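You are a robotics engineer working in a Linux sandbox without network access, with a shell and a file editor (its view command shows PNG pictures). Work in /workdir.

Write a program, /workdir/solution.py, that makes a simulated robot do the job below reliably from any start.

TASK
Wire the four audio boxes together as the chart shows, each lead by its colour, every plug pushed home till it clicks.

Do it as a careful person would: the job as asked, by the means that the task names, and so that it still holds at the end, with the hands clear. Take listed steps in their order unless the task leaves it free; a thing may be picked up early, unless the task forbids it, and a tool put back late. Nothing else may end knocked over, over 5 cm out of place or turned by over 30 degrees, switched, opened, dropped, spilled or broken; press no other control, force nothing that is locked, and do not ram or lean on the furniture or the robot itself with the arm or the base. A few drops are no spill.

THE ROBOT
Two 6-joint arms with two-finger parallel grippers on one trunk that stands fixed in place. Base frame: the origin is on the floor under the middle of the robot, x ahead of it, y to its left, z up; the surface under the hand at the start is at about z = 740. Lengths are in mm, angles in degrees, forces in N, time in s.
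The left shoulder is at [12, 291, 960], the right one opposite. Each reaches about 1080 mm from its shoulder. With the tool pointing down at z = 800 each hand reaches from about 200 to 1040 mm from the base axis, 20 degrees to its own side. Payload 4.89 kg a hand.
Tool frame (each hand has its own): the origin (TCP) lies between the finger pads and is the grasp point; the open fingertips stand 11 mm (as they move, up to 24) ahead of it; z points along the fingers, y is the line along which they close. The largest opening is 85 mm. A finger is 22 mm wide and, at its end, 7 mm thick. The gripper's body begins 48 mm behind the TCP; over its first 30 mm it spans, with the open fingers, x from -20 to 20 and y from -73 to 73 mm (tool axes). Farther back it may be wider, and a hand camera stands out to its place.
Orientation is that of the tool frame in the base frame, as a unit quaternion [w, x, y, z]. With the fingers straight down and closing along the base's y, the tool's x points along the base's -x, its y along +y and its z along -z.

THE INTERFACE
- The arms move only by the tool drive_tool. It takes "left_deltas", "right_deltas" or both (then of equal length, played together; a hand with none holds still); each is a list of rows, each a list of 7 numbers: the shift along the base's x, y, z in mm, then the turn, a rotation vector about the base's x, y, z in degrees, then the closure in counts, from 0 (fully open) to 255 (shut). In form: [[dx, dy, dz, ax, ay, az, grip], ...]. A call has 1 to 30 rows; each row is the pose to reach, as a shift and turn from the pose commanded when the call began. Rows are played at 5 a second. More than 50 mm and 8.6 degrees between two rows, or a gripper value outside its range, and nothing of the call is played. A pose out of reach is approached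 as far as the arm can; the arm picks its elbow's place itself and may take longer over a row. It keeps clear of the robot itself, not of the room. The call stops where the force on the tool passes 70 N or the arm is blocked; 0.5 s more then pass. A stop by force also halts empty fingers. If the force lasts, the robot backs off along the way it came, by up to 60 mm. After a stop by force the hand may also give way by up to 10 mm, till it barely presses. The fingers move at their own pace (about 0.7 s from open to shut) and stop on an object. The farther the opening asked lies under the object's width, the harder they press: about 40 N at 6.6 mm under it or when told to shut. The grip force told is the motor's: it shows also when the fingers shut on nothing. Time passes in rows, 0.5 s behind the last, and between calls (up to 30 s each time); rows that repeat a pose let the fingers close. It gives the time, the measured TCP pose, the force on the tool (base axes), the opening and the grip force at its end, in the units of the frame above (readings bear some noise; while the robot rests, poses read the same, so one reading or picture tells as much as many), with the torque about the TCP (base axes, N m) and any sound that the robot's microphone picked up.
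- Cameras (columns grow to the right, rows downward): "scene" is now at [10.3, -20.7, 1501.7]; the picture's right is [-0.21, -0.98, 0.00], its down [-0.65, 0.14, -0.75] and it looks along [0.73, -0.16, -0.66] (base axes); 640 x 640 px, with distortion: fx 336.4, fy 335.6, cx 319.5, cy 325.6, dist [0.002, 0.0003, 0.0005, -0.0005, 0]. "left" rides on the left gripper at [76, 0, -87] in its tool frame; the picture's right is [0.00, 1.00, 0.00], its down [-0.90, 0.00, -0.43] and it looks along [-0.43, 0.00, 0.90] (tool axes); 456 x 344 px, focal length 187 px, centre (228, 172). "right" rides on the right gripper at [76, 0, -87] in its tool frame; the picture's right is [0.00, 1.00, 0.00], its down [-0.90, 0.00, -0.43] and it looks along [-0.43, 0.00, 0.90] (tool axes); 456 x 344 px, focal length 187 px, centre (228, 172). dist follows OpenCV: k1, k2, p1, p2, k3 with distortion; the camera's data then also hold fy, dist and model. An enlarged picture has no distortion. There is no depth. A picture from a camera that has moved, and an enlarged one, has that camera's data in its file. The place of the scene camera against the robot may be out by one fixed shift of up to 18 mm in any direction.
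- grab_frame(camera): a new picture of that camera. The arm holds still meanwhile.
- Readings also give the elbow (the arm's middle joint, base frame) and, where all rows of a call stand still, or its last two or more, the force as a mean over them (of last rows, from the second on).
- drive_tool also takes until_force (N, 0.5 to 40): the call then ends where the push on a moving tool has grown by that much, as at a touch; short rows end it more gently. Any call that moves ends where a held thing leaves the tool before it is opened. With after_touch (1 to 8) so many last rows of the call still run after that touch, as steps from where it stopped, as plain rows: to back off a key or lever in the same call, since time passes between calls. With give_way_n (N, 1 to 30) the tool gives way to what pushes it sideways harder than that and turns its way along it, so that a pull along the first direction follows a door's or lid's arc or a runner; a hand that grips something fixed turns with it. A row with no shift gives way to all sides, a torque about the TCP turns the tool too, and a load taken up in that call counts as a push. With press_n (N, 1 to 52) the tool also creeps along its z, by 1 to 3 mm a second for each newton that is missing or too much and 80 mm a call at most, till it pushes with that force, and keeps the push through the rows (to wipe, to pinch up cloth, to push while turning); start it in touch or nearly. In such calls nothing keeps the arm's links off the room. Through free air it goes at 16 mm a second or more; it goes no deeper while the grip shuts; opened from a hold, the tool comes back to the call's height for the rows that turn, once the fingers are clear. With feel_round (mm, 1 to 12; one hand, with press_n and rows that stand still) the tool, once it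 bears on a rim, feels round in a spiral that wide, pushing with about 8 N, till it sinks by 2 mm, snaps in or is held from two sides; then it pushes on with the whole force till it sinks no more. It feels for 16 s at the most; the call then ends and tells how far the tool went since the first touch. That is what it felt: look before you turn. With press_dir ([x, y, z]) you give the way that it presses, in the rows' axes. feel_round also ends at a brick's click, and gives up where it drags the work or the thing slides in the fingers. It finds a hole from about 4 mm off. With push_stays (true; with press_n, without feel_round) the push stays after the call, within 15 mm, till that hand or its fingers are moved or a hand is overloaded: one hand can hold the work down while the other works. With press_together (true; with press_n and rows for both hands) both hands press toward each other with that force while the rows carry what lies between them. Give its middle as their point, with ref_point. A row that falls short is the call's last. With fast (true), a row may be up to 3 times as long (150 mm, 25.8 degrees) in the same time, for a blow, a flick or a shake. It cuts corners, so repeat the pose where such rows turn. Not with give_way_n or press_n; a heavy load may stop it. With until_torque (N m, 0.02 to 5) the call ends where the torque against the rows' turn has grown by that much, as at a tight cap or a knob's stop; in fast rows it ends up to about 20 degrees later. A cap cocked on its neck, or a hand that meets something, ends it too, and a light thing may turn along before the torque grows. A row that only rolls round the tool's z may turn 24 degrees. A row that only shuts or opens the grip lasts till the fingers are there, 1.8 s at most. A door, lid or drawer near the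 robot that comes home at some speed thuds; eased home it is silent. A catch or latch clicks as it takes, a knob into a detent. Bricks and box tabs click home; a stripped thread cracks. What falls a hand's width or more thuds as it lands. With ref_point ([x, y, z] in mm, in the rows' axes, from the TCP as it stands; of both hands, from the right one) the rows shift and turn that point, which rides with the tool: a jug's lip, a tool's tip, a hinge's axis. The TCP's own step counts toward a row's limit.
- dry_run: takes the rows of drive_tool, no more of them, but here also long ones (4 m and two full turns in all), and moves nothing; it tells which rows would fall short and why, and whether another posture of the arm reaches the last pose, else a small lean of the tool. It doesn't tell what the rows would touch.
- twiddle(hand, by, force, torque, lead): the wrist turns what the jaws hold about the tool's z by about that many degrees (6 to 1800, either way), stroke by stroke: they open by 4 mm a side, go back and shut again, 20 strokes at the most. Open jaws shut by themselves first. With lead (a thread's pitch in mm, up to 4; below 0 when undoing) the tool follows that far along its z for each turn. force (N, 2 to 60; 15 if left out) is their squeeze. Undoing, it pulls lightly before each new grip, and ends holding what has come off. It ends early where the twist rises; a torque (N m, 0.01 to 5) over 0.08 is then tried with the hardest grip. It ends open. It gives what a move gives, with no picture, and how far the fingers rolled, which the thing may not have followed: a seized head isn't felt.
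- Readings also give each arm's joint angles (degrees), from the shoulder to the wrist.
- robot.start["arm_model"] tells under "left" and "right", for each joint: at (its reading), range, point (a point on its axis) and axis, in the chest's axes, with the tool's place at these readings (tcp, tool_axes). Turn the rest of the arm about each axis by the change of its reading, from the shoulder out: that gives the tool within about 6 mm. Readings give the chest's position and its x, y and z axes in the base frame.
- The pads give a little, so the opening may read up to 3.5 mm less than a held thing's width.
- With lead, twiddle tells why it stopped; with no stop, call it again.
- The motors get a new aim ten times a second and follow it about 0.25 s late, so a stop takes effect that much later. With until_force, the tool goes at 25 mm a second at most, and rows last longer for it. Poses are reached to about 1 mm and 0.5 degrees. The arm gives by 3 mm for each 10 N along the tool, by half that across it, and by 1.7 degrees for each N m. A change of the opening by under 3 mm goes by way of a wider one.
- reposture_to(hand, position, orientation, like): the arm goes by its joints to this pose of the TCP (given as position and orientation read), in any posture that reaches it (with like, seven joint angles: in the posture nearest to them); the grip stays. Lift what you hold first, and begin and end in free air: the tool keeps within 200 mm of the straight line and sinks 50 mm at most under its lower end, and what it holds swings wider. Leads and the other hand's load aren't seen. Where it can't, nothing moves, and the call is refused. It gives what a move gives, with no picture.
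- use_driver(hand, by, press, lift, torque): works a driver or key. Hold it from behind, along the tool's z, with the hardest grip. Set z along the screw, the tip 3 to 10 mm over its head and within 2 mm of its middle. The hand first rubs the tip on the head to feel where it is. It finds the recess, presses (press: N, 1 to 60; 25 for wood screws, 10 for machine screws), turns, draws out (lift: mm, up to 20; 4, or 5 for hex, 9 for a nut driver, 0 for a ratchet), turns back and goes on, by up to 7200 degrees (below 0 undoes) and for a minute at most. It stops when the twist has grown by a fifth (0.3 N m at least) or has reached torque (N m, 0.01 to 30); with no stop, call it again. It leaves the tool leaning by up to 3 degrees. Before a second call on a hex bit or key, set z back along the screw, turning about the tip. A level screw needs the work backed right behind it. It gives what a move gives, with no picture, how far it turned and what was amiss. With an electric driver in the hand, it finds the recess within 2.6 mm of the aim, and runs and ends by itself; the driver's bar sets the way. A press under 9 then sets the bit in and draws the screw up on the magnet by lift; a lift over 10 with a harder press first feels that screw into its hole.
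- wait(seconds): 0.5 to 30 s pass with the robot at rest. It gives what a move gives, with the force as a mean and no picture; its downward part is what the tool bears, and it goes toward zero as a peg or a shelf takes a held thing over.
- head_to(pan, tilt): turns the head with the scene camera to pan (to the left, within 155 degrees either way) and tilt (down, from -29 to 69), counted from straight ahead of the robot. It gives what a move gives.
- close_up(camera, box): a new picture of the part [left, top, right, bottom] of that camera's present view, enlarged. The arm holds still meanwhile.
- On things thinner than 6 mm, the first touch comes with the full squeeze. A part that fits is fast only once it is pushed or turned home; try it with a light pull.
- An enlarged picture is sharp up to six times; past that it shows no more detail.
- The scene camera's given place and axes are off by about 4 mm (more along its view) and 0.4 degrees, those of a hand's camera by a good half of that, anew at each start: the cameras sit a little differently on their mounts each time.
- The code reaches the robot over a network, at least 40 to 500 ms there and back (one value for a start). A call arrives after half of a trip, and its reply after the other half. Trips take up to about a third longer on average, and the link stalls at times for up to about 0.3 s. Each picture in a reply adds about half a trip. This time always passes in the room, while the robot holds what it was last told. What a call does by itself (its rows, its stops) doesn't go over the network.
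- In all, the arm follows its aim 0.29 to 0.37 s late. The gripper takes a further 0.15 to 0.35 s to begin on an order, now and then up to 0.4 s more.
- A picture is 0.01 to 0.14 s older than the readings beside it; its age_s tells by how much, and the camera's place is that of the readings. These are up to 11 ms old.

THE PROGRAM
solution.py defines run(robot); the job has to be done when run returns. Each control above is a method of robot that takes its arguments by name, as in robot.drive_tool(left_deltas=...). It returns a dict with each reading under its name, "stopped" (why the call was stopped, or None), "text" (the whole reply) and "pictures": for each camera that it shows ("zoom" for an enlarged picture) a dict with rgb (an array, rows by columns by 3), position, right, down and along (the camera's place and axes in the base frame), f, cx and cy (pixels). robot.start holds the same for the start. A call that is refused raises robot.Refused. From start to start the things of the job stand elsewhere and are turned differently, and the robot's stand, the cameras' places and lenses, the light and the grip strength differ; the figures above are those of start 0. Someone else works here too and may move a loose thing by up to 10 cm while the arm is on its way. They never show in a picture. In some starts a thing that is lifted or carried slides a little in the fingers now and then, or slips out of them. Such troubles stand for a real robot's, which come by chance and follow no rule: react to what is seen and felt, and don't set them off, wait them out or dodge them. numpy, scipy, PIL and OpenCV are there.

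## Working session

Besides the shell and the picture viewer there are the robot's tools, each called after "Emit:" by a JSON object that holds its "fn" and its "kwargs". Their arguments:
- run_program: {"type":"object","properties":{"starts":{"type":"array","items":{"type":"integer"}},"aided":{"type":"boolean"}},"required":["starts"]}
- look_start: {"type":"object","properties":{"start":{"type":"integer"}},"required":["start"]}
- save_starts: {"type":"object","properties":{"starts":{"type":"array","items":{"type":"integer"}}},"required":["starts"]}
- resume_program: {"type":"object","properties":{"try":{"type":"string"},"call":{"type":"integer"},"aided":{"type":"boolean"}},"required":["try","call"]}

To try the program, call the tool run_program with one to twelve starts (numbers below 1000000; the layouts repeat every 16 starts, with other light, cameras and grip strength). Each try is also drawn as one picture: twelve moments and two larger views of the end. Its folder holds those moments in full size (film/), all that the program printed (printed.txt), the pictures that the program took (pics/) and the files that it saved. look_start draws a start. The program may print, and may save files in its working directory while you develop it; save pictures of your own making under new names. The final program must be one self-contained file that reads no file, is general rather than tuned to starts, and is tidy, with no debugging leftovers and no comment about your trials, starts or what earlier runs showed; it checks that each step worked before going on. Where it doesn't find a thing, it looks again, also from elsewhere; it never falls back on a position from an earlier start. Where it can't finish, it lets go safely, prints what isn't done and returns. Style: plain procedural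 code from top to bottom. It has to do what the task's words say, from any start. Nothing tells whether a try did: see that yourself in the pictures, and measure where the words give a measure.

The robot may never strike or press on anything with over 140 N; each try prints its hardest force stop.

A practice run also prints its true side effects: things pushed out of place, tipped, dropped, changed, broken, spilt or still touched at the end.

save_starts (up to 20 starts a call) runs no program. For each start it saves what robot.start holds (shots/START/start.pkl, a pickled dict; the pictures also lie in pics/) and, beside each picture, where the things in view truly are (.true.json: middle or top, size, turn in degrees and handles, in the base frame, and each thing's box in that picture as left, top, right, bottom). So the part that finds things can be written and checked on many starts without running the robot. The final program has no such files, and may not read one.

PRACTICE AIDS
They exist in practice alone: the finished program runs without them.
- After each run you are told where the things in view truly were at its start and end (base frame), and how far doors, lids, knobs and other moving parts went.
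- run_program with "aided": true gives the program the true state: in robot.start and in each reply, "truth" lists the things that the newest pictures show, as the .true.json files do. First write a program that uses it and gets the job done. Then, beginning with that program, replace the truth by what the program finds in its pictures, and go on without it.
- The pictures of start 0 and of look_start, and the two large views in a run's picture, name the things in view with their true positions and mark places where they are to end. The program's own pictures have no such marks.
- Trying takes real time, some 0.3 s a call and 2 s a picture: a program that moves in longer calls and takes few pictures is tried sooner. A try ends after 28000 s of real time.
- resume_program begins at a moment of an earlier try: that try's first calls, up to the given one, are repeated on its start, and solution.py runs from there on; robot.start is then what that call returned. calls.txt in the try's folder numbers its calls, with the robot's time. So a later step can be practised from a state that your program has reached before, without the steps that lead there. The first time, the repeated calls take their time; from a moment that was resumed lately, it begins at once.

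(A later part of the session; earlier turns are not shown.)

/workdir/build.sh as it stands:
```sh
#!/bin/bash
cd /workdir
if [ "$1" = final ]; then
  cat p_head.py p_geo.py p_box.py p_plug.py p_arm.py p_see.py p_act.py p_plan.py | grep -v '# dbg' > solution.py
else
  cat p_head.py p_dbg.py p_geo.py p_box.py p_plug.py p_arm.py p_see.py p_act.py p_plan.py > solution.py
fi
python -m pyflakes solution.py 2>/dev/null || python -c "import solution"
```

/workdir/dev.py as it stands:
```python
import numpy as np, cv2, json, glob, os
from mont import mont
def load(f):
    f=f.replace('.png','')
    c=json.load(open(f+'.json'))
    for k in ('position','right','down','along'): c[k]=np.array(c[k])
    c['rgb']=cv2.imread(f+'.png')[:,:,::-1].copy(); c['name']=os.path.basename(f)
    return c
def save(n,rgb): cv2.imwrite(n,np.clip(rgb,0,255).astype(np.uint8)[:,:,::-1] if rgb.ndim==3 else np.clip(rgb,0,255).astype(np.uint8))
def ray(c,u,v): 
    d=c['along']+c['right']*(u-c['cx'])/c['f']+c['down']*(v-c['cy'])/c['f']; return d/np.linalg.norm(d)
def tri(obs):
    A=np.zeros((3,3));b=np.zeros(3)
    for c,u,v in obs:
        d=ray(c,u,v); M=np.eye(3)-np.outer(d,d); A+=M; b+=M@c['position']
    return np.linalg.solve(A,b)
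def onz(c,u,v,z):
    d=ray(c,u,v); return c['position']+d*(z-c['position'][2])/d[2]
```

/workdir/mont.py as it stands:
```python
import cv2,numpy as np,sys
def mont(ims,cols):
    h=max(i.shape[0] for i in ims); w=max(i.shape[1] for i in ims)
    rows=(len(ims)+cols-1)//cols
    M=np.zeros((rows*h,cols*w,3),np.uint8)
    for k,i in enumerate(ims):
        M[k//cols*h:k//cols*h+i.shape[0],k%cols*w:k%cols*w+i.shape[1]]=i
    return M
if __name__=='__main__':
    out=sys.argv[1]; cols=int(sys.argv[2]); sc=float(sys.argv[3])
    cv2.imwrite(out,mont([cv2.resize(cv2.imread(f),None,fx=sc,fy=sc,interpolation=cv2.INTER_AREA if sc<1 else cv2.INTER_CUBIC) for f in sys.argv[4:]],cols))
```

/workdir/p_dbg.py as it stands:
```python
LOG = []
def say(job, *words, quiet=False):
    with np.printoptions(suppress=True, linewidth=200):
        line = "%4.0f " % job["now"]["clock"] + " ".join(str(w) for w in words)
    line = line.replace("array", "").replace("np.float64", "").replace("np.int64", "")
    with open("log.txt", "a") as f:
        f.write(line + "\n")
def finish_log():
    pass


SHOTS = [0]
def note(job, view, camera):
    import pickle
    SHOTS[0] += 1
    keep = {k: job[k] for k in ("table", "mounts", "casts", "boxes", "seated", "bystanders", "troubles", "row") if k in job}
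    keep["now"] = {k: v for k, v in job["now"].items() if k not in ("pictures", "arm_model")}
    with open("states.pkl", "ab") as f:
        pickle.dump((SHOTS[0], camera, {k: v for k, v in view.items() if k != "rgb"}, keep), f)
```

```bash
cd /workdir && cat p_act.py
```

```text
# ---------------------------------------------------------------- gripping and plugging in

def grip_pose(job, plug, pitch, along=0.0, raised=0.0):
    """The tool's pose for gripping a lying plug with the fingertips' middle so far along its axis."""
    axes = tool_axes(yaw_of(plug["axis"]), pitch)
    tip = plug["at"] + along * plug["axis"]
    tip[2] = max(tip[2] - 5.5, job["table"] + 1.4) + raised + FINGER_HALF * np.sin(np.radians(abs(pitch)))
    return tip - FINGERTIP * axes[:, 2], axes


def hover_pose(plug, pitch):
    """The tool's pose for looking at a lying plug along the fingers."""
    axes = tool_axes(yaw_of(plug["axis"]), pitch)
    return plug["at"] - axes @ (HAND_CAMERA + [0, 0, 165]), axes


def held_as(plug, place, axes):
    """A plug in the axes of the tool that holds it."""
    return dict(plug, at=(plug["at"] - place) @ axes, axis=plug["axis"] @ axes)


def pose_holding(held, middle, way, roll):
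    """The tool's pose that brings a held plug's middle to a place, pointing along a level way."""
    axes = tool_axes(yaw_of(way), 25)
    axes = Rotation.align_vectors([way], [axes @ held["axis"]])[0].as_matrix() @ axes
    axes = turn(way, roll) @ axes
    return middle - axes @ held["at"], axes


def carry_plans(job, plug, middle, way, socket=None):
    """Hands, pitches and rolls that may take a lying plug to a place, the easiest first."""
    plans = []
    for hand, pitch, roll in itertools.product(PARKED, (22, 15, 29, 35, 8), (0, 10, 20, 30, -10, -20, -30)):
        if socket is None and roll or socket is not None and pitch < 15:
            continue
        grip = grip_pose(job, plug, pitch)
        held = held_as(plug, *grip)
        goal = pose_holding(held, middle, way, roll)
        poses = [hover_pose(plug, max(pitch, 22)), (grip[0] - 85 * grip[1][:, 2], grip[1]), grip,
                 (goal[0] + 30 * UP - 50 * way, goal[1]), (goal[0] + 12 * way, goal[1])]
        longest = max(stretch(job, hand, *pose) for pose in poses)
        room = min(room_for_hand(job, *grip, 24), room_for_hand(job, *goal, 24, socket) + 2)
        cost = max(longest - 750, 0) / 12 + abs(pitch - 22) / 10 + abs(roll) / 14 + max(4 - room, 0)
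        if longest < 812 and hand in job["mounts"]:
            plans.append({"hand": hand, "pitch": pitch, "roll": roll, "poses": poses, "cost": cost, "long": longest, "room": room})
    return sorted(plans, key=lambda plan: plan["cost"])


def reachable_plan(job, plug, middle, way, socket=None):
    """The easiest plan that the arm can follow, or None."""
    plans = carry_plans(job, plug, middle, way, socket)
    refusals = {hand: 0 for hand in PARKED}
    for plan in plans:
        hand = plan["hand"]
        if refusals[hand] < 6:
            if in_reach(job, hand, [overhead(job, plug["at"])] + plan["poses"]):
                return plan
            refusals[hand] += 1
    return None


def clutter(job, view, plug, along, across):
    """The area (mm2) that cords or other plugs take in a strip on each side of a plug's axis."""
    ahead, aside = np.meshgrid(np.arange(along[0], along[1], 1.0), np.arange(across[0], across[1], 0.5))
    way = heading(yaw_of(plug["axis"]))
    points = [plug["at"][0], plug["at"][1], job["table"] + 5] + ahead[..., None] * way
    points = points + np.multiply.outer([-1, 1], aside[..., None] * np.cross(UP, way))
    return float(0.5 * ramp(paints_at(view, points)[..., :4].max(-1), 0.35, 0.75).sum())


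def best_grip(job, others, plug):
    """Where along a plug, how wide and how high to grip it so as to catch nothing else, after the cost of
    that. others is a picture without the plug."""
    radius, grips = PLUGS[plug["colour"]]["radius"], []
    lying_on = clutter(job, others, plug, (-13, 14), (0, radius - 1))
    for along, spare in itertools.product((0, -3, 2, -5), (5, 3.2)):
        caught = clutter(job, others, plug, (along - 14, along + 12), (radius - 1, radius + spare + 1))
        trodden = clutter(job, others, plug, (along - 14, along + 2), (radius + spare + 1, radius + spare + 8))
        cost = 4 * lying_on + caught + 0.25 * trodden + 0.4 * abs(along) + (5 - spare) * 0.8
        grips.append((cost, along, 2 * (radius + spare), 1.5 * (trodden > 8)))
    return min(grips)


def inspect_plug(job, hand, plug, pitch):
    """Brings the hand's camera over a plug and measures it. Gives the plug and the picture, or None."""
    waypoints = [overhead(job, plug["at"])]
    for _ in range(3):
        drive(job, hand, waypoints + [hover_pose(plug, max(pitch, 22))], opening=24, rest=2)
        waypoints = []
        view, yaw = look(job, hand, plug["at"], 2.6), yaw_of(plug["axis"])
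        near = np.r_[plug["at"][:2], job["table"] + PLUGS[plug["colour"]]["radius"]]
        found = best_plug(view, plug["colour"], near, 8, yaw + np.arange(-30, 31, 7.5))
        if found["score"] < 1.4:
            found = best_plug(view, plug["colour"], near, 24, yaw + np.arange(0, 360, 10))
        found = fit_plug(view, found, np.array([3, 3, 1.5, 8, 4]))
        say(job, "  look", (found["at"] - plug["at"]).round(1), "z", round(found["at"][2] - job["table"], 1), "dyaw", round(wrap(yaw_of(found["axis"]) - yaw)), "tilt", round(57 * found["axis"][2]), "sc", round(found["score"], 2), "fit", round(found["fit"], 2))  # dbg
        if found["score"] < 1.0 or found["fit"] < 0.35:
            return None
        if found["at"][2] < near[2] + 1.5:
            sight = found["at"] - view["p"]
            found["at"] = view["p"] + sight * (near[2] - view["p"][2]) / sight[2]
            found["axis"] = heading(yaw_of(found["axis"]))
        if np.linalg.norm(found["at"] - plug["at"]) < 12 and abs(wrap(yaw_of(found["axis"]) - yaw)) < 18:
            return found, view
        plug = found
    return None


def lower_hand(job, hand, place, axes, opening):
    """Takes the open fingers down along their own line, the last part slowly. Gives how far short they stay."""
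    back = -axes[:, 2]
    drive(job, hand, [(place + 85 * back, axes), (place + 35 * back, axes), (place + 16 * back, axes, 12)],
          opening=opening)
    if not drive(job, hand, [(place + 6 * back, axes), (place, axes, 2.1)], step=4, until_force=5):
        say(job, "   touch", (pose_of(job, hand)[0] - place).round(1))  # dbg
    return (pose_of(job, hand)[0] - place) @ back


def let_go(job, hand, opening=23):
    """Opens the fingers a little and draws them out along their own line."""
    set_fingers(job, hand, opening)
    place, axes = pose_of(job, hand)
    drive(job, hand, [(place - 24 * axes[:, 2], axes, 13), (place - 70 * axes[:, 2], axes)], step=25, rest=0)


def holds_plug(job, hand, colour):
    return -2.6 < job["now"][hand + "_grip_width"] - 2 * PLUGS[colour]["radius"] < 0.4


def measure_held(job, hand, held):
    """Measures how the plug lies in the fingers. Gives None where it isn't seen there."""
    place, axes = pose_of(job, hand)
    guess = dict(held, at=place + axes @ held["at"], axis=axes @ held["axis"])
    view, trust = look(job, hand, guess["at"], 4), np.array([3, 0.7, 3, 3, 10])
    best = fit_plug(view, guess, trust, held=True)
    for ahead, up, tilt in itertools.product((0, -6, 6), (0, -4, 4), (0, -16, 16)):
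        if best["fit"] < 0.72 and (ahead or up or tilt):
            other = dict(guess, at=guess["at"] + ahead * guess["axis"] + up * UP,
                         axis=unit(guess["axis"] + np.tan(np.radians(tilt)) * UP))
            best = max(best, fit_plug(view, other, trust, held=True), key=lambda plug: plug["fit"])
    best = held_as(best, place, axes)
    say(job, "  held", (best["at"] - held["at"]).round(1), (57 * (best["axis"] - held["axis"])).round(), round(best["fit"], 2))  # dbg
    return best if best["fit"] > 0.45 else None


def pick_up(job, hand, plug, others, pitch, grip):
    """Grips a measured plug, draws its pin out from under any cord and lifts it.
    Gives how it is held, or None with the hand empty."""
    _, along, opening, raised = grip
    short = lower_hand(job, hand, *grip_pose(job, plug, pitch, along, raised), opening)
    if short < 2.5:
        set_fingers(job, hand, 0)
    say(job, "  grip", np.round(grip, 1), "short", round(short, 1), "w", job["now"][hand + "_grip_width"])  # dbg
    if holds_plug(job, hand, plug["colour"]):
        place, axes = pose_of(job, hand)
        held = held_as(plug, place, axes)
        held["at"][1] = 0.0
        pin = PLUGS[plug["colour"]]["pin"]
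        covered = clutter(job, others, plug, (BODY_FRONT - 3, BODY_FRONT + pin), (0, 5)) > 10
        back = place + 3 * UP - heading(yaw_of(plug["axis"])) * (pin + 12 if covered else 8)
        nudge(job, hand, 3 * UP, rest=0)
        if drive(job, hand, [(back, axes), (back + 45 * UP, axes)], step=10, rest=0, until_force=SNAG) \
                and holds_plug(job, hand, plug["colour"]):
            return held
        drive(job, hand, [(back, axes)], step=5, until_force=SNAG)
    let_go(job, hand, opening)
    return None


def carry(job, hand, place, axes):
    """Carries a plug over the other leads and down to a pose. Stops, and says so, where it snags or is lost."""
    here, level = pose_of(job, hand)
    waypoints = [(place, axes)]
    if np.linalg.norm((place - here)[:2]) > 15:
        top = max(place[2], job["table"] + 73)
        start, end = np.r_[here[:2], top], np.r_[place[:2], top]
        start = start - heading(row_yaw(job)) * np.clip(85 - distance_out(job, start), 0, 30)
        waypoints = [(start, level), (end, axes)] + waypoints
    return drive(job, hand, waypoints, step=20, rest=2, until_force=SNAG)


def free_spots(job, view, near, colour):
    """Places on the table for a plug that points at the boxes, those clear of cords and near a point first."""
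    spots = []
    for right, out in itertools.product(np.arange(-240, 241, 15), np.arange(75, 200, 15)):
        at = row_point(job, distance_right(job, near) + right, out) + PLUGS[colour]["radius"] * UP
        spot = {"colour": colour, "at": at, "axis": heading(row_yaw(job))}
        if -260 < distance_right(job, at) < 400:
            spots.append((clutter(job, view, spot, (-22, 26), (0, 22)) + 0.8 * np.linalg.norm(at - near), spot))
    return [spot for _, spot in sorted(spots, key=lambda pair: pair[0])]


def lay_down(job, hand, held, spot):
    """Lays the held plug on the table, at a spot if it gets there, and lets go."""
    place, axes = pose_holding(held, spot["at"] + UP, heading(yaw_of(spot["axis"])), 0)
    carry(job, hand, place + 12 * UP, axes)
    drive(job, hand, [(np.r_[pose_of(job, hand)[0][:2], place[2]], axes)], step=2.5, until_force=4)
    let_go(job, hand)


def follow_cord(job, view, plug, length):
    """Points of a plug's own cord, 4 mm apart, from its tail on."""
    own = COLOURS.index(plug["colour"])
    points = [np.r_[(plug["at"] + PLUG_TAIL * plug["axis"])[:2], job["table"] + 5]]
    yaw, bends = yaw_of(-plug["axis"]), np.arange(-14, 14.1, 3.5)
    while 4 * len(points) < length:
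        ways = np.array([heading(yaw + bend) for bend in bends])
        paint = paints_at(view, points[-1] + ways[:, None] * np.array([4, 7, 10, 13])[:, None])[..., own].mean(1)
        yaw += bends[np.argmax(paint - np.abs(bends) / 200)]
        points.append(points[-1] + 4 * heading(yaw))
    return np.array(points)


def draw_out(job, hand, plug):
    """Frees a plug that can't be gripped where it lies: pinches its cord and draws it to a clear place."""
    view = look(job, hand, plug["at"] - 35 * plug["axis"], 1.4)
    cord, pinches = follow_cord(job, view, plug, 130), []
    view = without(view, plug, cord)
    for k in range(2, 19):
        piece = dict(plug, at=cord[k], axis=unit(cord[k - 2] - cord[k + 2]))
        place, axes = grip_pose(job, dict(piece, at=cord[k] - 5 * UP), 10)
        pinches.append((clutter(job, view, piece, (-14, 13), (0, 8)) + clutter(job, view, piece, (-14, 13), (0, 15)) + 0.6 * k
                        + 30 * max(3 - room_for_hand(job, place, axes, 14), 0)
                        + 10 * max(stretch(job, hand, place, axes) - 800, 0), piece, place, axes))
    cost, piece, place, axes = min(pinches, key=lambda pinch: pinch[0])
    pulls = []
    for back, aside in itertools.product((25, 40, 55, 70), (0, -0.4, 0.4, -0.9, 0.9)):
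        shift = back * unit(aside * np.cross(UP, piece["axis"]) - piece["axis"])
        line = piece["at"] + shift - plug["at"]
        trail = np.linalg.norm(piece["at"] - plug["at"])
        moved = dict(plug, at=piece["at"] + shift - trail * unit(line), axis=-unit(line))
        out = distance_out(job, moved["at"])
        pulls.append((clutter(job, view, moved, (-18, 22), (0, 11)) + clutter(job, view, moved, (-18, 18), (0, 20))
                      + 0.3 * back + 2 * max(out - 210, 60 - out, 0)
                      + 30 * max(3 - room_for_hand(job, place + shift, axes, 14), 0), shift))
    shift = min(pulls, key=lambda pull: pull[0])[1]
    short = lower_hand(job, hand, place - 1.2 * UP, axes, 13)
    width = set_fingers(job, hand, 0)
    say(job, "  draw", round(cost), (piece["at"] - plug["at"]).round(), shift.round(), "short", round(short, 1), "w", width)  # dbg
    if width > 0.8:
        nudge(job, hand, 3 * UP, rest=0)
        nudge(job, hand, shift, step=5, until_force=SNAG)
    let_go(job, hand, max(width + 8, 14))


def push_home(job, hand, way, travel, limit):
    """Pushes on in short steps, giving way to side forces, till the plug clicks or the force passes a limit."""
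    start = pose_of(job, hand)[0]
    for _ in range(int(travel / 2)):
        force = np.array(job["now"][hand + "_force"])
        say(job, "   push", round((pose_of(job, hand)[0] - start) @ way, 1), force.round(), round(-force @ way))  # dbg
        if job["clicked"] or -force @ way > limit or (pose_of(job, hand)[0] - start) @ way > travel:
            break
        aside = force - (force @ way) * way
        give = np.clip(aside / 8, -1, 1) * (np.linalg.norm(aside) > 3)
        if not nudge(job, hand, (3.5 if -force @ way < 12 else 2.0) * way + give, step=1.8, rest=0):
            break
    return job["clicked"]


def aim_at(job, hand, held, socket, roll):
    """Brings the held plug's tip close before a socket and measures the box and the plug anew.
    Gives how the plug is held, or None where it snags, or where it or the box isn't seen."""
    name, tip = socket[0], BODY_FRONT + PLUGS[held["colour"]]["pin"]

    def bring(offset):
        middle, way = socket_pose(job, socket)
        place = middle - tip * way + turn(UP, yaw_of(way)) @ offset
        return carry(job, hand, *pose_holding(held, place, way, roll)) and holds_plug(job, hand, held["colour"])

    def measure_box(zoom, searches, needed=None):
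        view = look(job, hand, socket_pose(job, socket)[0], zoom)
        found = locate_box(job, view, name, job["boxes"][name], searches, needed)
        say(job, "  box", found and ((found[0] - job["boxes"][name]).round(1), found[1].round(1)))  # dbg
        if found:
            job["boxes"][name] = found[0]
        return bool(found)

    if not bring([-14, 0, 3]):
        return None
    if not measure_box(2, ((0, 0), (5, 1)), 0.3):
        inward = -1 if socket == wiring_of(socket)[0] else 1
        if not (bring([-40, 55 * inward, 35]) and measure_box(1.3, ((8, 3), (30, 12))) and bring([-14, 0, 3])):
            return None
    return measure_held(job, hand, held)


def plug_in(job, hand, held, socket, roll):
    """Puts the held plug into a socket till it clicks. Tells whether the plug was left in the socket."""
    pin = PLUGS[held["colour"]]["pin"]
    for _ in range(3):
        held = aim_at(job, hand, held, socket, roll)
        if held is None:
            return False
        middle, way = socket_pose(job, socket)
        mouth, axes = pose_holding(held, middle - (BODY_FRONT + pin) * way, way, roll)
        if not 4 < np.degrees(np.arcsin(axes[:, 2] @ way)) < 45:
            return False
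        drive(job, hand, [(mouth - 7 * way, axes)], step=5)
        job["clicked"] = False
        error = pose_of(job, hand)[0] - mouth + 7 * way  # dbg
        drive(job, hand, [(mouth - 3 * way, axes), (mouth + 3 * way, axes, 1.6)], step=2.2, until_force=8)
        say(job, "  in", error.round(1), "depth", round((pose_of(job, hand)[0] - mouth) @ way, 1), job["now"][hand + "_force"])  # dbg
        push_home(job, hand, way, 4, 13)
        if not job["clicked"] and (pose_of(job, hand)[0] - mouth) @ way < 3:
            nudge(job, hand, np.array(job["now"][hand + "_force"]) / 5, rest=0)
            nudge(job, hand, np.zeros(3), press_n=14, feel_round=4, press_dir=way.tolist())
            say(job, "  felt", ((pose_of(job, hand)[0] - mouth) @ turn(UP, yaw_of(way))).round(1), job["clicked"])  # dbg
        left = pin - 9 - (pose_of(job, hand)[0] - mouth) @ way
        if not job["clicked"] and left > 3:
            nudge(job, hand, left * way, step=2.5, until_force=13)
        for regrip in (True, True, False):
            push_home(job, hand, way, 45, 28)
            force = np.array(job["now"][hand + "_force"])
            say(job, "  home", job["clicked"], ((pose_of(job, hand)[0] - mouth) @ turn(UP, yaw_of(way)) - [pin, 0, 0]).round(1), round(-force @ way))  # dbg
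            nudge(job, hand, force / 7, rest=0)
            if job["clicked"]:
                job["seated"].add(socket)
            elif nudge(job, hand, -(pin + 12) * way, step=2.5, until_force=4):
                break
            if job["clicked"] or not regrip:
                let_go(job, hand)
                return True
            set_fingers(job, hand, 21)
            nudge(job, hand, -3 * way)
            set_fingers(job, hand, 0)
    return False
```

```bash
cd /workdir && cat p_plan.py
```

```text
# ---------------------------------------------------------------- the order of the work

def wiring_of(socket):
    return next(pair for pair in WIRING if socket in pair)


def pair_cost(job, view, one, others):
    """For each of the other plugs, how unlikely it is to be on the same lead as this one."""
    costs = np.minimum(cord_costs(view, one, others, job["table"]), 25)
    return costs + [min(abs(np.linalg.norm(one["at"] - other["at"]) - 44) / 8, 4)
                    + min(4 * np.linalg.norm(one["axis"] - other["axis"]), 2) for other in others]


def leads_among(job, view, plugs):
    """Sorts loose plugs of one colour into leads, from left to right, each with its left plug first."""
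    if len(plugs) < 3:
        leads = [plugs] if plugs else []
    else:
        costs = np.array([pair_cost(job, view, plug, plugs) for plug in plugs])
        order = min(itertools.permutations(range(len(plugs))),
                    key=lambda o: sum(costs[a, b] + costs[b, a] for a, b in zip(o[::2], o[1::2])))
        leads = [[plugs[k] for k in order[first:first + 2]] for first in (0, 2)]
    leads = [sorted(lead, key=lambda plug: distance_right(job, plug["at"])) for lead in leads]
    return sorted(leads, key=lambda lead: np.mean([distance_right(job, plug["at"]) for plug in lead]))


def other_end(job, view, plugs, socket):
    """The loose plug at the other end of the lead that is plugged into this socket, or None."""
    colour = colour_of(socket)
    plugs = [plug for plug in plugs if plug["colour"] == colour]
    if sum(colour_of(other) == colour for other in job["seated"]) == 3 or not plugs:
        return plugs[0] if plugs else None
    costs = np.minimum(cord_costs(view, seated_plug(job, socket), plugs, job["table"]), 30)
    traced = costs.copy()
    for k, plug in enumerate(plugs):
        rest = plugs[:k] + plugs[k + 1:]
        if len(rest) == 2:
            costs[k] += pair_cost(job, view, rest[0], rest[1:])[0]
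        stayed = [np.linalg.norm(plug["at"] - other["at"]) for other in job["bystanders"]]
        costs[k] += 12 * ramp(min(stayed, default=99), 25, 4)
    say(job, "  ends", traced.round(), costs.round())  # dbg
    best = int(costs.argmin())
    return plugs[best] if len(plugs) == 3 or traced[best] < 14 and costs[best] < 18 else None


def loop_of(job, pair):
    """Points along the loop that a lead makes between two sockets."""
    first, last = (seated_plug(job, socket) for socket in pair)
    ends = [plug["at"] + PLUG_TAIL * plug["axis"] for plug in (first, last)]
    t = np.linspace(0, 1, 50)[:, None]
    for bulge in range(40, 260, 8):
        loop = ((1 - t) ** 3 * ends[0] + 3 * t * (1 - t) ** 2 * (ends[0] - bulge * first["axis"])
                + 3 * t ** 2 * (1 - t) * (ends[1] - bulge * last["axis"]) + t ** 3 * ends[1])
        if np.linalg.norm(np.diff(loop, axis=0), axis=1).sum() > PLUGS[first["colour"]]["cord"]:
            break
    return loop


def first_end(job, view, pair, lead, filled):
    """Which of a lead's sockets to begin with (0 or 1), and the cost of that. The other plug comes to lie
    beside the first, and should not do so under a seated one."""
    costs = []
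    for end, (name, number) in enumerate(pair):
        plug = lead[-end]
        if "crowded" not in plug:
            plug["crowded"] = min(clutter(job, view, plug, (-14, 12), (9.5, 18)) / 40, 2.0)
        costs.append(3.0 * ((name, number + 1 - 2 * end) in filled) + plug["crowded"] + job["troubles"][pair[end]])
    return int(np.argmin(costs)), min(costs)


def next_step(job, view, plugs):
    """The plug and socket to do next, or None where no fitting plug is seen. A begun lead is finished first;
    else the lead is taken whose loop will cover the fewest other plugs."""
    for pair in WIRING:
        for end in (0, 1):
            if pair[end] in job["seated"] and pair[1 - end] not in job["seated"]:
                plug = other_end(job, view, plugs, pair[end])
                return plug and (plug, pair[1 - end])
    leads = {}
    for colour in COLOURS:
        pairs = [pair for pair in WIRING if colour_of(pair[0]) == colour and pair[0] not in job["seated"]]
        found = leads_among(job, view, [plug for plug in plugs if plug["colour"] == colour])
        if len(found) == 1:
            pairs.sort(key=lambda pair: np.linalg.norm(loop_of(job, pair).mean(0) - found[0][0]["at"]))
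        leads.update(zip(pairs, found))
    if not leads:
        return None
    loops = {pair: loop_of(job, pair) for pair in leads}
    covers = {(one, other): sum(np.exp(-(np.linalg.norm((loops[one] - plug["at"])[:, :2], axis=1).min() / 22) ** 2)
                                for plug in leads[other]) for one in leads for other in leads}

    def order_cost(order):
        cost, filled = 0.0, set(job["seated"])
        for k, pair in enumerate(order):
            cost += first_end(job, view, pair, leads[pair], filled)[1] * (1.0 if k else 1.6)
            cost += sum(covers[pair, later] for later in order[k + 1:])
            filled |= set(pair)
        return cost + 0.3 * (len(leads[order[0]]) < 2)

    order = min(itertools.permutations(leads), key=order_cost)
    say(job, "order", [WIRING.index(p) for p in order], round(order_cost(order), 1), quiet=True)  # dbg
    pair = order[0]
    end = first_end(job, view, pair, leads[pair], job["seated"])[0]
    job["bystanders"] = [plug for other in leads if other != pair for plug in leads[other]
                         if plug["colour"] == colour_of(pair[0])]
    return leads[pair][-end], pair[end]


def look_from_hand(job):
    """Looks the table over with the hands' cameras, for plugs that the head camera misses."""
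    views = []
    for right in (-170, -40, 90, 220, 350):
        spot = {"at": row_point(job, right, 70), "axis": heading(row_yaw(job))}
        place, axes = hover_pose(spot, 22)
        place = place - 70 * axes[:, 2]
        hand = min(job["mounts"].keys() & PARKED.keys(), key=lambda h: stretch(job, h, place, axes))
        park(job)
        if in_reach(job, hand, [overhead(job, place), (place, axes)]):
            drive(job, hand, [overhead(job, place), (place, axes)], rest=2)
            views.append(look(job, hand, spot["at"], 1.6))
    return likeliest(job, [plug for view in views for plug in loose_plugs(job, view)])


def staging_plan(job, view, plug, socket):
    """A clear place to which one hand can take a plug, and from which a hand can plug it in."""
    middle, way = socket_pose(job, socket)
    for spot in free_spots(job, view, (plug["at"] + middle - 110 * way) / 2, plug["colour"])[:60:3]:
        onward = carry_plans(job, spot, middle - BODY_FRONT * way, way, socket)
        if onward and onward[0]["cost"] < 9:
            plan = reachable_plan(job, plug, spot["at"], spot["axis"])
            if plan:
                return dict(plan, spot=spot)
    return None


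def work_on(job, view, plug, socket):
    """One go at a plug: frees it, moves it within reach, or plugs it in."""
    middle, way = socket_pose(job, socket)
    plan = reachable_plan(job, plug, middle - BODY_FRONT * way, way, socket) or staging_plan(job, view, plug, socket)
    say(job, plug["colour"], "s,d,yaw", round(distance_right(job, plug["at"])), round(distance_out(job, plug["at"])), round(wrap(yaw_of(plug["axis"]) - row_yaw(job))), "->", socket, plan and [plan[k] if k == "hand" else round(plan[k]) for k in ("hand", "pitch", "roll", "long", "room")], "staged" * bool(plan and "spot" in plan))  # dbg
    seen = plan and inspect_plug(job, plan["hand"], plug, plan["pitch"])
    if not seen:
        return
    hand, pitch = plan["hand"], plan["pitch"]
    plug, close = seen
    others = without(close, plug, follow_cord(job, close, plug, 30))
    grip = best_grip(job, others, plug)
    cramped = room_for_hand(job, *grip_pose(job, plug, pitch, grip[1]), grip[2]) < 0
    if cramped or job["fumbled"] or grip[0] > 35 + 15 * job["troubles"][socket]:
        say(job, "  blocked", cramped, job["fumbled"], np.round(grip, 1))  # dbg
        job["fumbled"] = False
        draw_out(job, hand, plug)
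        return
    held = pick_up(job, hand, plug, others, pitch, grip)
    if held and "spot" in plan:
        lay_down(job, hand, held, plan["spot"])
    elif not held or not plug_in(job, hand, held, socket, plan["roll"]):
        job["fumbled"] = grip[0] > 8 or job["troubles"][socket] % 3 == 2
        if held and holds_plug(job, hand, plug["colour"]):
            lay_down(job, hand, held, plug)
        elif held:
            let_go(job, hand)


def wire_boxes(job):
    """Does the job as far as it can, and gives the reason where it has to stop early."""
    park(job)
    if not find_boxes(job):
        return "the row of boxes was not found"
    for hand in 2 * list(PARKED):
        if hand not in job["mounts"] or "scene" not in job["mounts"]:
            measured = calibrate_hand(job, hand)
            park(job)
            if measured and "scene" not in job["mounts"]:
                calibrate_head(job, measured)
    if "scene" not in job["mounts"]:
        return "the cameras could not be lined up on the sockets"
    blind = 0
    for _ in range(45):
        view, plugs = survey(job)
        if len(job["seated"]) == 2 * len(WIRING):
            return None
        say(job, "survey", len(job["seated"]), [(p["colour"][0], round(p["score"], 1)) for p in plugs], quiet=len(plugs) + len(job["seated"]) == 12)  # dbg
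        step = next_step(job, view, plugs)
        if step is None:
            plugs = look_from_hand(job)
            park(job)
            step = next_step(job, view, plugs)
        if step is None:
            blind += 1
            if blind == 3:
                return "a plug was not found"
            continue
        work_on(job, view, *step)
        job["troubles"][step[1]] += step[1] not in job["seated"]
        if job["troubles"][step[1]] > 9:
            return "a plug could not be put in"
    return "too many goes failed"


def run(robot):
    job = {"robot": robot, "now": robot.start, "table": TABLE_HEIGHT, "grip": {hand: 0 for hand in PARKED},
           "lenses": {}, "mounts": {}, "casts": {}, "boxes": {}, "seated": set(), "bystanders": [],
           "troubles": {socket: 0 for pair in WIRING for socket in pair}, "clicked": False, "fumbled": False}
    for hand in PARKED:
        place, axes = pose_of(job, hand)
        lens = as_view(robot.start["pictures"][hand])
        job["lenses"][hand] = dict(lens, p=(lens["p"] - place) @ axes, R=axes.T @ lens["R"])
    reason = wire_boxes(job)
    park(job)
    empty = [f"{name} socket {number + 1}" for pair in WIRING for name, number in pair
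             if (name, number) not in job["seated"]]
    if empty:
        print(f"Not finished, as {reason}. No plug has clicked home in: {', '.join(empty)}.")
    else:
        print("All twelve plugs have clicked home.")
    say(job, "troubles", [t for t in job["troubles"].values()])  # dbg
    finish_log()  # dbg
```

```bash
cd /workdir && ./build.sh && nproc && ls runs
```

```text
2
002_start0
003_start0
004_start0
004_start1
004_start10
004_start11
004_start2
004_start3
004_start4
004_start5
004_start6
004_start7
004_start8
004_start9
005_start12
005_start13
005_start14
005_start15
006_start0
007_start0
008_start0
009_start16
009_start19
```

Emit:
{"fn": "run_program", "kwargs": {"starts": [32,33,34,36,37,38]}}

```text
start 32: the program ran to its end; ended at 1007 s after 539 calls; force stops 0; side effects: none; picture: runs/010_start32/film.png
truly, at the start (base frame, mm): white signal lead middle [778.0, -10.0, 743.0]; white jack plug middle [856.0, -83.0, 746.0], turned -145.0 degrees; white jack plug middle [820.0, -108.0, 746.0], turned -145.0 degrees; red signal lead middle [775.0, 75.0, 743.0]; red jack plug middle [869.0, 23.0, 746.0], turned -131.0 degrees; red jack plug middle [841.0, -10.0, 746.0], turned -131.0 degrees; white signal lead middle [595.0, -138.0, 744.0]; white jack plug middle [697.0, -184.0, 746.0], turned -124.0 degrees; white jack plug middle [664.0, -214.0, 746.0], turned -123.0 degrees; red signal lead middle [694.0, -87.0, 743.0]; red jack plug middle [780.0, -153.0, 746.0], turned -139.0 degrees; red jack plug middle [746.0, -182.0, 746.0], turned -139.0 degrees; yellow power lead middle [481.0, -248.0, 742.0]; yellow power plug middle [544.0, -346.0, 746.0], turned -158.0 degrees; yellow power plug middle [504.0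, -362.0, 746.0], turned -158.0 degrees; yellow power lead middle [506.0, -111.0, 742.0]
truly, at the end (base frame, mm): white signal lead middle [838.0, -10.0, 752.0]; white jack plug middle [972.0, -31.0, 766.0], turned -134.0 degrees; white jack plug middle [847.0, -113.0, 766.0], turned -129.0 degrees; red signal lead middle [825.0, -24.0, 754.0]; red jack plug middle [948.0, -58.0, 766.0], turned -134.0 degrees; red jack plug middle [825.0, -141.0, 766.0], turned -129.0 degrees; white signal lead middle [661.0, -161.0, 757.0]; white jack plug middle [802.0, -169.0, 766.0], turned -128.0 degrees; white jack plug middle [679.0, -250.0, 766.0], turned -132.0 degrees; red signal lead middle [649.0, -167.0, 757.0]; red jack plug middle [779.0, -197.0, 766.0], turned -128.0 degrees; red jack plug middle [655.0, -276.0, 766.0], turned -132.0 degrees; yellow power lead middle [508.0, -276.0, 752.0]; yellow power plug middle [623.0, -296.0, 765.0], turned -132.0 degrees; yellow power plug middle [564.0, -397.0, 766.0], turned -140.0 degrees; yellow power lead middle [620.0, -212.0, 757.0]
All twelve plugs have clicked home.

start 33: the program ran to its end; ended at 83 s after 63 calls; force stops 0; side effects: none; picture: runs/010_start33/film.png
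truly, at the start (base frame, mm): white signal lead middle [690.0, -83.0, 744.0]; white jack plug middle [797.0, -72.0, 746.0], turned -95.0 degrees; white jack plug middle [792.0, -116.0, 746.0], turned -98.0 degrees; red signal lead middle [821.0, 75.0, 743.0]; red jack plug middle [911.0, 14.0, 746.0], turned -136.0 degrees; red jack plug middle [879.0, -16.0, 746.0], turned -136.0 degrees; white signal lead middle [569.0, -120.0, 744.0]; white jack plug middle [646.0, -191.0, 746.0], turned -144.0 degrees; white jack plug middle [618.0, -216.0, 746.0], turned -144.0 degrees; red signal lead middle [653.0, -58.0, 745.0]; red jack plug middle [729.0, -137.0, 747.0], turned -144.0 degrees; red jack plug middle [690.0, -157.0, 747.0], turned -149.0 degrees; yellow power lead middle [441.0, -316.0, 742.0]; yellow power plug middle [546.0, -366.0, 746.0], turned -126.0 degrees; yellow power plug middle [520.0, -402.0, 746.0], turned -126.0 degrees; yellow power lead middle [583.0, -191.0, 742.0]
truly, at the end (base frame, mm): white signal lead middle [690.0, -83.0, 744.0]; white jack plug middle [797.0, -72.0, 746.0], turned -95.0 degrees; white jack plug middle [792.0, -116.0, 746.0], turned -98.0 degrees; red signal lead middle [821.0, 75.0, 743.0]; red jack plug middle [911.0, 14.0, 746.0], turned -136.0 degrees; red jack plug middle [879.0, -16.0, 746.0], turned -136.0 degrees; white signal lead middle [569.0, -120.0, 744.0]; white jack plug middle [646.0, -191.0, 746.0], turned -144.0 degrees; white jack plug middle [618.0, -216.0, 746.0], turned -144.0 degrees; red signal lead middle [653.0, -58.0, 745.0]; red jack plug middle [729.0, -137.0, 747.0], turned -144.0 degrees; red jack plug middle [690.0, -157.0, 747.0], turned -149.0 degrees; yellow power lead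 middle [441.0, -316.0, 742.0]; yellow power plug middle [546.0, -366.0, 746.0], turned -126.0 degrees; yellow power plug middle [520.0, -402.0, 746.0], turned -126.0 degrees; yellow power lead middle [583.0, -191.0, 742.0]
Not finished, as the cameras could not be lined up on the sockets. No plug has clicked home in: converter socket 1, tone control socket 1, converter socket 2, tone control socket 2, tone control socket 3, headphone amp socket 1, tone control socket 4, headphone amp socket 2, tone control socket 5, battery socket 1, headphone amp socket 3, battery socket 2.

start 34: the program ran to its end; ended at 99 s after 63 calls; force stops 0; side effects: none; picture: runs/010_start34/film.png
truly, at the start (base frame, mm): white signal lead middle [797.0, 38.0, 743.0]; white jack plug middle [860.0, -49.0, 746.0], turned -156.0 degrees; white jack plug middle [819.0, -67.0, 746.0], turned -156.0 degrees; red signal lead middle [891.0, 147.0, 743.0]; red jack plug middle [945.0, 54.0, 746.0], turned -162.0 degrees; red jack plug middle [903.0, 40.0, 746.0], turned -162.0 degrees; white signal lead middle [617.0, -146.0, 743.0]; white jack plug middle [706.0, -206.0, 746.0], turned -136.0 degrees; white jack plug middle [675.0, -236.0, 746.0], turned -136.0 degrees; red signal lead middle [724.0, -62.0, 743.0]; red jack plug middle [797.0, -142.0, 746.0], turned -150.0 degrees; red jack plug middle [759.0, -164.0, 746.0], turned -150.0 degrees; yellow power lead middle [405.0, -287.0, 742.0]; yellow power plug middle [520.0, -305.0, 746.0], turned -109.0 degrees; yellow power plug middle [506.0, -346.0, 746.0], turned -109.0 degrees; yellow power lead middle [544.0, -82.0, 743.0]
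truly, at the end (base frame, mm): white signal lead middle [797.0, 38.0, 743.0]; white jack plug middle [860.0, -49.0, 746.0], turned -156.0 degrees; white jack plug middle [819.0, -67.0, 746.0], turned -156.0 degrees; red signal lead middle [891.0, 147.0, 743.0]; red jack plug middle [945.0, 54.0, 746.0], turned -162.0 degrees; red jack plug middle [903.0, 40.0, 746.0], turned -162.0 degrees; white signal lead middle [617.0, -146.0, 743.0]; white jack plug middle [706.0, -206.0, 746.0], turned -136.0 degrees; white jack plug middle [675.0, -236.0, 746.0], turned -136.0 degrees; red signal lead middle [724.0, -62.0, 743.0]; red jack plug middle [797.0, -142.0, 746.0], turned -150.0 degrees; red jack plug middle [759.0, -164.0, 746.0], turned -150.0 degrees; yellow power lead middle [405.0, -287.0, 742.0]; yellow power plug middle [520.0, -305.0, 746.0], turned -109.0 degrees; yellow power plug middle [506.0, -346.0, 746.0], turned -109.0 degrees; yellow power lead middle [544.0, -82.0, 743.0]
Not finished, as the cameras could not be lined up on the sockets. No plug has clicked home in: converter socket 1, tone control socket 1, converter socket 2, tone control socket 2, tone control socket 3, headphone amp socket 1, tone control socket 4, headphone amp socket 2, tone control socket 5, battery socket 1, headphone amp socket 3, battery socket 2.

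start 36: the program ran to its end; ended at 91 s after 63 calls; force stops 0; side effects: none; picture: runs/010_start36/film.png
truly, at the start (base frame, mm): white signal lead middle [791.0, 39.0, 743.0]; white jack plug middle [887.0, -9.0, 746.0], turned -129.0 degrees; white jack plug middle [859.0, -43.0, 746.0], turned -129.0 degrees; red signal lead middle [832.0, 97.0, 743.0]; red jack plug middle [940.0, 88.0, 746.0], turned -106.0 degrees; red jack plug middle [927.0, 46.0, 746.0], turned -106.0 degrees; white signal lead middle [647.0, -115.0, 743.0]; white jack plug middle [731.0, -181.0, 746.0], turned -140.0 degrees; white jack plug middle [698.0, -210.0, 746.0], turned -140.0 degrees; red signal lead middle [696.0, -48.0, 743.0]; red jack plug middle [798.0, -84.0, 746.0], turned -121.0 degrees; red jack plug middle [775.0, -121.0, 746.0], turned -121.0 degrees; yellow power lead middle [500.0, -237.0, 742.0]; yellow power plug middle [604.0, -288.0, 746.0], turned -127.0 degrees; yellow power plug middle [578.0, -323.0, 746.0], turned -127.0 degrees; yellow power lead middle [570.0, -176.0, 742.0]
truly, at the end (base frame, mm): white signal lead middle [791.0, 39.0, 743.0]; white jack plug middle [887.0, -9.0, 746.0], turned -129.0 degrees; white jack plug middle [859.0, -43.0, 746.0], turned -129.0 degrees; red signal lead middle [832.0, 97.0, 743.0]; red jack plug middle [940.0, 88.0, 746.0], turned -106.0 degrees; red jack plug middle [927.0, 46.0, 746.0], turned -106.0 degrees; white signal lead middle [647.0, -115.0, 743.0]; white jack plug middle [731.0, -181.0, 746.0], turned -140.0 degrees; white jack plug middle [698.0, -210.0, 746.0], turned -140.0 degrees; red signal lead middle [696.0, -48.0, 743.0]; red jack plug middle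 [798.0, -84.0, 746.0], turned -121.0 degrees; red jack plug middle [775.0, -121.0, 746.0], turned -121.0 degrees; yellow power lead middle [500.0, -237.0, 742.0]; yellow power plug middle [604.0, -288.0, 746.0], turned -127.0 degrees; yellow power plug middle [578.0, -323.0, 746.0], turned -127.0 degrees; yellow power lead middle [570.0, -176.0, 742.0]
Not finished, as the cameras could not be lined up on the sockets. No plug has clicked home in: converter socket 1, tone control socket 1, converter socket 2, tone control socket 2, tone control socket 3, headphone amp socket 1, tone control socket 4, headphone amp socket 2, tone control socket 5, battery socket 1, headphone amp socket 3, battery socket 2.

start 37: the program ran to its end; ended at 823 s after 477 calls; force stops 0; side effects: none; picture: runs/010_start37/film.png
truly, at the start (base frame, mm): white signal lead middle [752.0, 41.0, 743.0]; white jack plug middle [842.0, -14.0, 747.0], turned -134.0 degrees; white jack plug middle [814.0, -48.0, 746.0], turned -132.0 degrees; red signal lead middle [795.0, 44.0, 744.0]; red jack plug middle [902.0, 55.0, 746.0], turned -96.0 degrees; red jack plug middle [898.0, 10.0, 746.0], turned -96.0 degrees; white signal lead middle [631.0, -96.0, 743.0]; white jack plug middle [701.0, -178.0, 746.0], turned -151.0 degrees; white jack plug middle [662.0, -199.0, 746.0], turned -151.0 degrees; red signal lead middle [689.0, -30.0, 743.0]; red jack plug middle [762.0, -109.0, 746.0], turned -149.0 degrees; red jack plug middle [724.0, -132.0, 746.0], turned -149.0 degrees; yellow power lead middle [434.0, -313.0, 742.0]; yellow power plug middle [550.0, -324.0, 746.0], turned -106.0 degrees; yellow power plug middle [538.0, -366.0, 746.0], turned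 -106.0 degrees; yellow power lead middle [565.0, -227.0, 742.0]
truly, at the end (base frame, mm): white signal lead middle [872.0, -7.0, 763.0]; white jack plug middle [883.0, -124.0, 766.0], turned -135.0 degrees; white jack plug middle [961.0, -21.0, 766.0], turned -138.0 degrees; red signal lead middle [824.0, -28.0, 752.0]; red jack plug middle [934.0, -46.0, 766.0], turned -138.0 degrees; red jack plug middle [858.0, -149.0, 766.0], turned -135.0 degrees; white signal lead middle [707.0, -160.0, 755.0]; white jack plug middle [832.0, -174.0, 766.0], turned -135.0 degrees; white jack plug middle [722.0, -282.0, 766.0], turned -135.0 degrees; red signal lead middle [685.0, -185.0, 751.0]; red jack plug middle [806.0, -200.0, 766.0], turned -135.0 degrees; red jack plug middle [697.0, -308.0, 766.0], turned -135.0 degrees; yellow power lead middle [543.0, -290.0, 751.0]; yellow power plug middle [664.0, -326.0, 765.0], turned -134.0 degrees; yellow power plug middle [578.0, -413.0, 766.0], turned -135.0 degrees; yellow power lead middle [619.0, -235.0, 754.0]
All twelve plugs have clicked home.

start 38: the program ran to its end; ended at 588 s after 371 calls; force stops 0; side effects: none; picture: runs/010_start38/film.png
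truly, at the start (base frame, mm): white signal lead middle [616.0, 22.0, 743.0]; white jack plug middle [717.0, -15.0, 746.0], turned -122.0 degrees; white jack plug middle [693.0, -52.0, 746.0], turned -122.0 degrees; red signal lead middle [682.0, 137.0, 743.0]; red jack plug middle [773.0, 80.0, 746.0], turned -134.0 degrees; red jack plug middle [743.0, 49.0, 746.0], turned -134.0 degrees; white signal lead middle [534.0, -100.0, 743.0]; white jack plug middle [605.0, -181.0, 746.0], turned -151.0 degrees; white jack plug middle [567.0, -202.0, 746.0], turned -151.0 degrees; red signal lead middle [575.0, -30.0, 743.0]; red jack plug middle [669.0, -83.0, 746.0], turned -132.0 degrees; red jack plug middle [640.0, -116.0, 746.0], turned -131.0 degrees; yellow power lead middle [268.0, -203.0, 742.0]; yellow power plug middle [384.0, -215.0, 746.0], turned -107.0 degrees; yellow power plug middle [371.0, -257.0, 746.0], turned -107.0 degrees; yellow power lead middle [425.0, -138.0, 742.0]
truly, at the end (base frame, mm): white signal lead middle [741.0, 18.0, 755.0]; white jack plug middle [862.0, -3.0, 766.0], turned -135.0 degrees; white jack plug middle [776.0, -87.0, 766.0], turned -135.0 degrees; red signal lead middle [731.0, 7.0, 753.0]; red jack plug middle [837.0, -29.0, 766.0], turned -135.0 degrees; red jack plug middle [751.0, -113.0, 766.0], turned -135.0 degrees; white signal lead middle [596.0, -136.0, 755.0]; white jack plug middle [725.0, -139.0, 766.0], turned -134.0 degrees; white jack plug middle [617.0, -248.0, 766.0], turned -135.0 degrees; red signal lead middle [578.0, -148.0, 754.0]; red jack plug middle [700.0, -164.0, 766.0], turned -135.0 degrees; red jack plug middle [590.0, -273.0, 766.0], turned -135.0 degrees; yellow power lead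 middle [439.0, -242.0, 753.0]; yellow power plug middle [558.0, -291.0, 766.0], turned -135.0 degrees; yellow power plug middle [461.0, -366.0, 766.0], turned -141.0 degrees; yellow power lead middle [534.0, -182.0, 753.0]
All twelve plugs have clicked home.
```

```bash
cd /workdir && for s in 33 34 36; do echo == $s; cat runs/010_start$s/log.txt | cut -c1-260; done; echo; head -12 runs/010_start38/log.txt | cut -c1-260; cat lg.sh
```

```text
== 33
   4 box tone control [ 818. -238.  -43.] (([ 816. , -228. ,  -44.8]), ([0.8, 1. , 1. , 1. , 0.8]))
   4 box headphone amp [ 682. -363.  -45.] (([ 680.6, -363.2,  -44.9]), ([1., 1., 1.]))
   4 box converter [ 943. -100.  -45.] (([ 940.7, -103.4,  -44.7]), ([1., 1.]))
   4 box battery [ 583. -462.  -45.] (([ 580.8, -462.7,  -45. ]), ([1., 1.]))
  35    refused left hand would fall short: row 1 (row 1: joint 3 at its end (1 is at the shoulder); short by 129.0 mm and 19.0 degrees; no clear posture reaches the last pose from here)
  35    refused left hand would fall short: row 1 (row 1: joint 3 at its end (1 is at the shoulder); short by 66.0 mm and 17.0 degrees; no clear posture reaches the last pose from here; 
  73    refused left hand would fall short: row 1 (row 1: joint 3 at its end (1 is at the shoulder); short by 125.0 mm and 19.0 degrees; no clear posture reaches the last pose from here)
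  73    refused left hand would fall short: row 1 (row 1: joint 3 at its end (1 is at the shoulder); short by 64.0 mm and 17.0 degrees; no clear posture reaches the last pose from here; 
  83 troubles [0, 0, 0, 0, 0, 0, 0, 0, 0, 0, 0, 0]
== 34
   5 box tone control [ 859. -183.  -42.] (([ 855.2, -174.6,  -44.3]), ([0.4, 0.8, 1. , 0.9, 0.4]))
   5 box headphone amp [ 723. -311.  -44.] (([ 719.5, -311.8,  -44.3]), ([0.7, 1. , 0.7]))
   5 box converter [981. -46. -44.] (([980.4, -48.3, -44.2]), ([1., 1.]))
   5 box battery [ 625. -411.  -44.] (([ 604. , -401.7,  -46.2]), ([0.8, 0.8]))
  43    refused left hand would fall short: row 1 (row 1: joint 3 at its end (1 is at the shoulder); short by 123.0 mm and 17.0 degrees; no clear posture reaches the last pose from here)
  43    refused left hand would fall short: row 1 (row 1: joint 3 at its end (1 is at the shoulder); short by 54.0 mm and 13.0 degrees; no clear posture reaches the last pose from here; 
  88    refused left hand would fall short: row 1 (row 1: joint 3 at its end (1 is at the shoulder); short by 124.0 mm and 17.0 degrees; no clear posture reaches the last pose from here)
  88    refused left hand would fall short: row 1 (row 1: joint 3 at its end (1 is at the shoulder); short by 54.0 mm and 13.0 degrees; no clear posture reaches the last pose from here; 
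  99 troubles [0, 0, 0, 0, 0, 0, 0, 0, 0, 0, 0, 0]
== 36
   4 box tone control [ 854. -149.  -38.] (([ 855. , -140.3,  -43.2]), ([0.7, 1. , 1. , 1. , 0.7]))
   4 box headphone amp [ 725. -279.  -43.] (([ 723.5, -287.5,  -41.5]), ([0.9, 1. , 1. ]))
   4 box converter [978.  -9. -43.] (([989.1, -12.2, -36.6]), ([1., 1.]))
   4 box battery [ 629. -381.  -43.] (([ 629.2, -388.1,  -44.7]), ([1., 1.]))
  39    refused left hand would fall short: row 1 (row 1: joint 3 at its end (1 is at the shoulder); short by 79.0 mm and 11.0 degrees; no clear posture reaches the last pose from here; 
  39    refused left hand would fall short: row 1 (row 1: joint 3 at its end (1 is at the shoulder); short by 19.0 mm and 4.0 degrees; no clear posture reaches the last pose from here; i
  81    refused left hand would fall short: row 1 (row 1: joint 3 at its end (1 is at the shoulder); short by 86.0 mm and 11.0 degrees; no clear posture reaches the last pose from here; 
  81    refused left hand would fall short: row 1 (row 1: joint 3 at its end (1 is at the shoulder); short by 21.0 mm and 5.0 degrees; no clear posture reaches the last pose from here; i
  91 troubles [0, 0, 0, 0, 0, 0, 0, 0, 0, 0, 0, 0]

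   4 box tone control [ 731. -143.  -42.] (([ 730.5, -134.9,  -44.9]), ([0.7, 1. , 1. , 1. , 0.7]))
   4 box headphone amp [ 596. -270.  -45.] (([ 594.7, -270.2,  -45. ]), ([1., 1., 1.]))
   4 box converter [858.  -7. -45.] (([855.6, -10.2, -44.8]), ([1., 1.]))
   4 box battery [ 498. -369.  -45.] (([ 483.9, -360.8,  -50.9]), ([1., 1.]))
  20 cal right [-0.14  0.   -0.06 -1.49  0.59 -0.62] 766.91 {'head': ([ 593.2, -276. ,  -45.2]), 'tone': ([ 727.8, -141.9,  -45.1])} 0.04 4 [0.   0.02]
  24 cal scene [ 0.25  0.13 -0.11  6.2   3.36  8.97] 0.04
  62    tone (([-0.1, -0. , -0. ]), ([1., 1., 1., 1., 1.]))
  62    head (([-0.1, -0. ,  0.1]), ([1., 1., 1.]))
  62    conv (([-1.8, -1.9, -0.1]), ([1., 1.]))
  62    batt (([1.7, 1.6, 0. ]), ([1., 1.]))
  62 survey 0 [('r', 2.0), ('r', 2.0), ('r', 2.0), ('w', 2.0), ('w', 2.0), ('r', 2.0), ('w', 2.0), ('w', 2.0), ('y', 2.0), ('y', 2.0), ('y', 2.0), ('y', 2.0)]
  62 order [4, 3, 0, 2, 1, 5] 2.0
#!/bin/bash
# lg.sh run [t0 t1]
f=$(ls -d /workdir/runs/*$1 | tail -1)/log.txt
if [ -n "$2" ]; then awk -v a=$2 -v b=$3 '$1>=a && $1<=b' $f | grep -v "^ *[0-9]*    \(conv\|tone\|head\|batt\) (((" | cut -c1-190
else grep -v "^ *[0-9]*    \(conv\|tone\|head\|batt\)\|push" $f | cut -c1-170; fi
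```

```bash
cd /workdir && cat rp.py pics.py; python pics.py 010_start33 5 45 4 0.6 h; ls runs/010_start33/pics | head -40
```

```text
# replay helpers
for f in ('p_head','p_geo','p_box','p_plug','p_arm','p_see','p_act','p_plan'): exec(open(f+'.py').read())
from dev import *
import pickle,time,sys
def say(job,*w,quiet=False): print(*w)
def shots(run):
    run=glob.glob('runs/*'+run)[-1]; out=[]
    files=sorted((f for f in glob.glob(run+'/pics/*_zoom.png')),key=lambda f:int(os.path.basename(f).split('_')[0]))
    with open(run+'/states.pkl','rb') as f:
        try:
            while 1:
                n,cam,v,job=pickle.load(f); out.append(dict(cam=cam,view=v,job=job,t=job['now']['clock'],file=files[n-1] if n<=len(files) else None))
        except EOFError: pass
    return out
def V(s): return dict(s['view'],rgb=cv2.imread(s['file'])[:,:,::-1].astype(np.float32))
def at(S,t,cam=None): 
    S=[s for s in S if cam is None or (s['cam']=='scene')==(cam=='scene')]
    b=min(S,key=lambda s:abs(s['t']-t)); return [s for s in S if s['t']==b['t']]
import sys,re,glob,os,cv2,numpy as np
from mont import mont
# pics.py run t0 t1 [cols] [scale] [filter]
run=glob.glob('runs/*'+sys.argv[1])[-1]; t0,t1=float(sys.argv[2]),float(sys.argv[3])
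cols=int(sys.argv[4]) if len(sys.argv)>4 else 4; sc=float(sys.argv[5]) if len(sys.argv)>5 else 1
ts=[float(l.split()[1]) for l in open(run+'/calls.txt') if 'close_up' in l or 'grab_frame' in l]
ns=[int(os.path.basename(f).split('_')[0]) for f in glob.glob(run+'/pics/*.png')]
T=dict(zip(sorted(n for n in ns if n),ts))
ims=[]
for f in sorted(glob.glob(run+'/pics/*.png')):
    n=int(os.path.basename(f).split('_')[0])
    if t0<=T.get(n,-1)<=t1:
        im=cv2.imread(f)
        if len(sys.argv)>6 and (sys.argv[6]=='s')!=(im.shape[0]==640): continue
        k=456*sc/im.shape[1]; im=cv2.resize(im,None,fx=k,fy=k,interpolation=cv2.INTER_AREA)
        cv2.putText(im,f'{n} t={T[n]:.0f}',(4,16),0,.55,(255,0,255),2); ims.append(im)
print(len(ims)); cv2.imwrite('v/a.png',mont(ims[:24],cols))
8
000_left.json
000_left.png
000_right.json
000_right.png
000_scene.json
000_scene.png
003_scene.json
003_scene.png
004_zoom.json
004_zoom.png
005_zoom.json
005_zoom.png
006_zoom.json
006_zoom.png
007_zoom.json
007_zoom.png
011_zoom.json
011_zoom.png
014_zoom.json
014_zoom.png
018_zoom.json
018_zoom.png
021_zoom.json
021_zoom.png
025_zoom.json
025_zoom.png
030_zoom.json
030_zoom.png
033_zoom.json
033_zoom.png
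039_zoom.json
039_zoom.png
044_zoom.json
044_zoom.png
048_zoom.json
048_zoom.png
051_zoom.json
051_zoom.png
055_zoom.json
055_zoom.png
```

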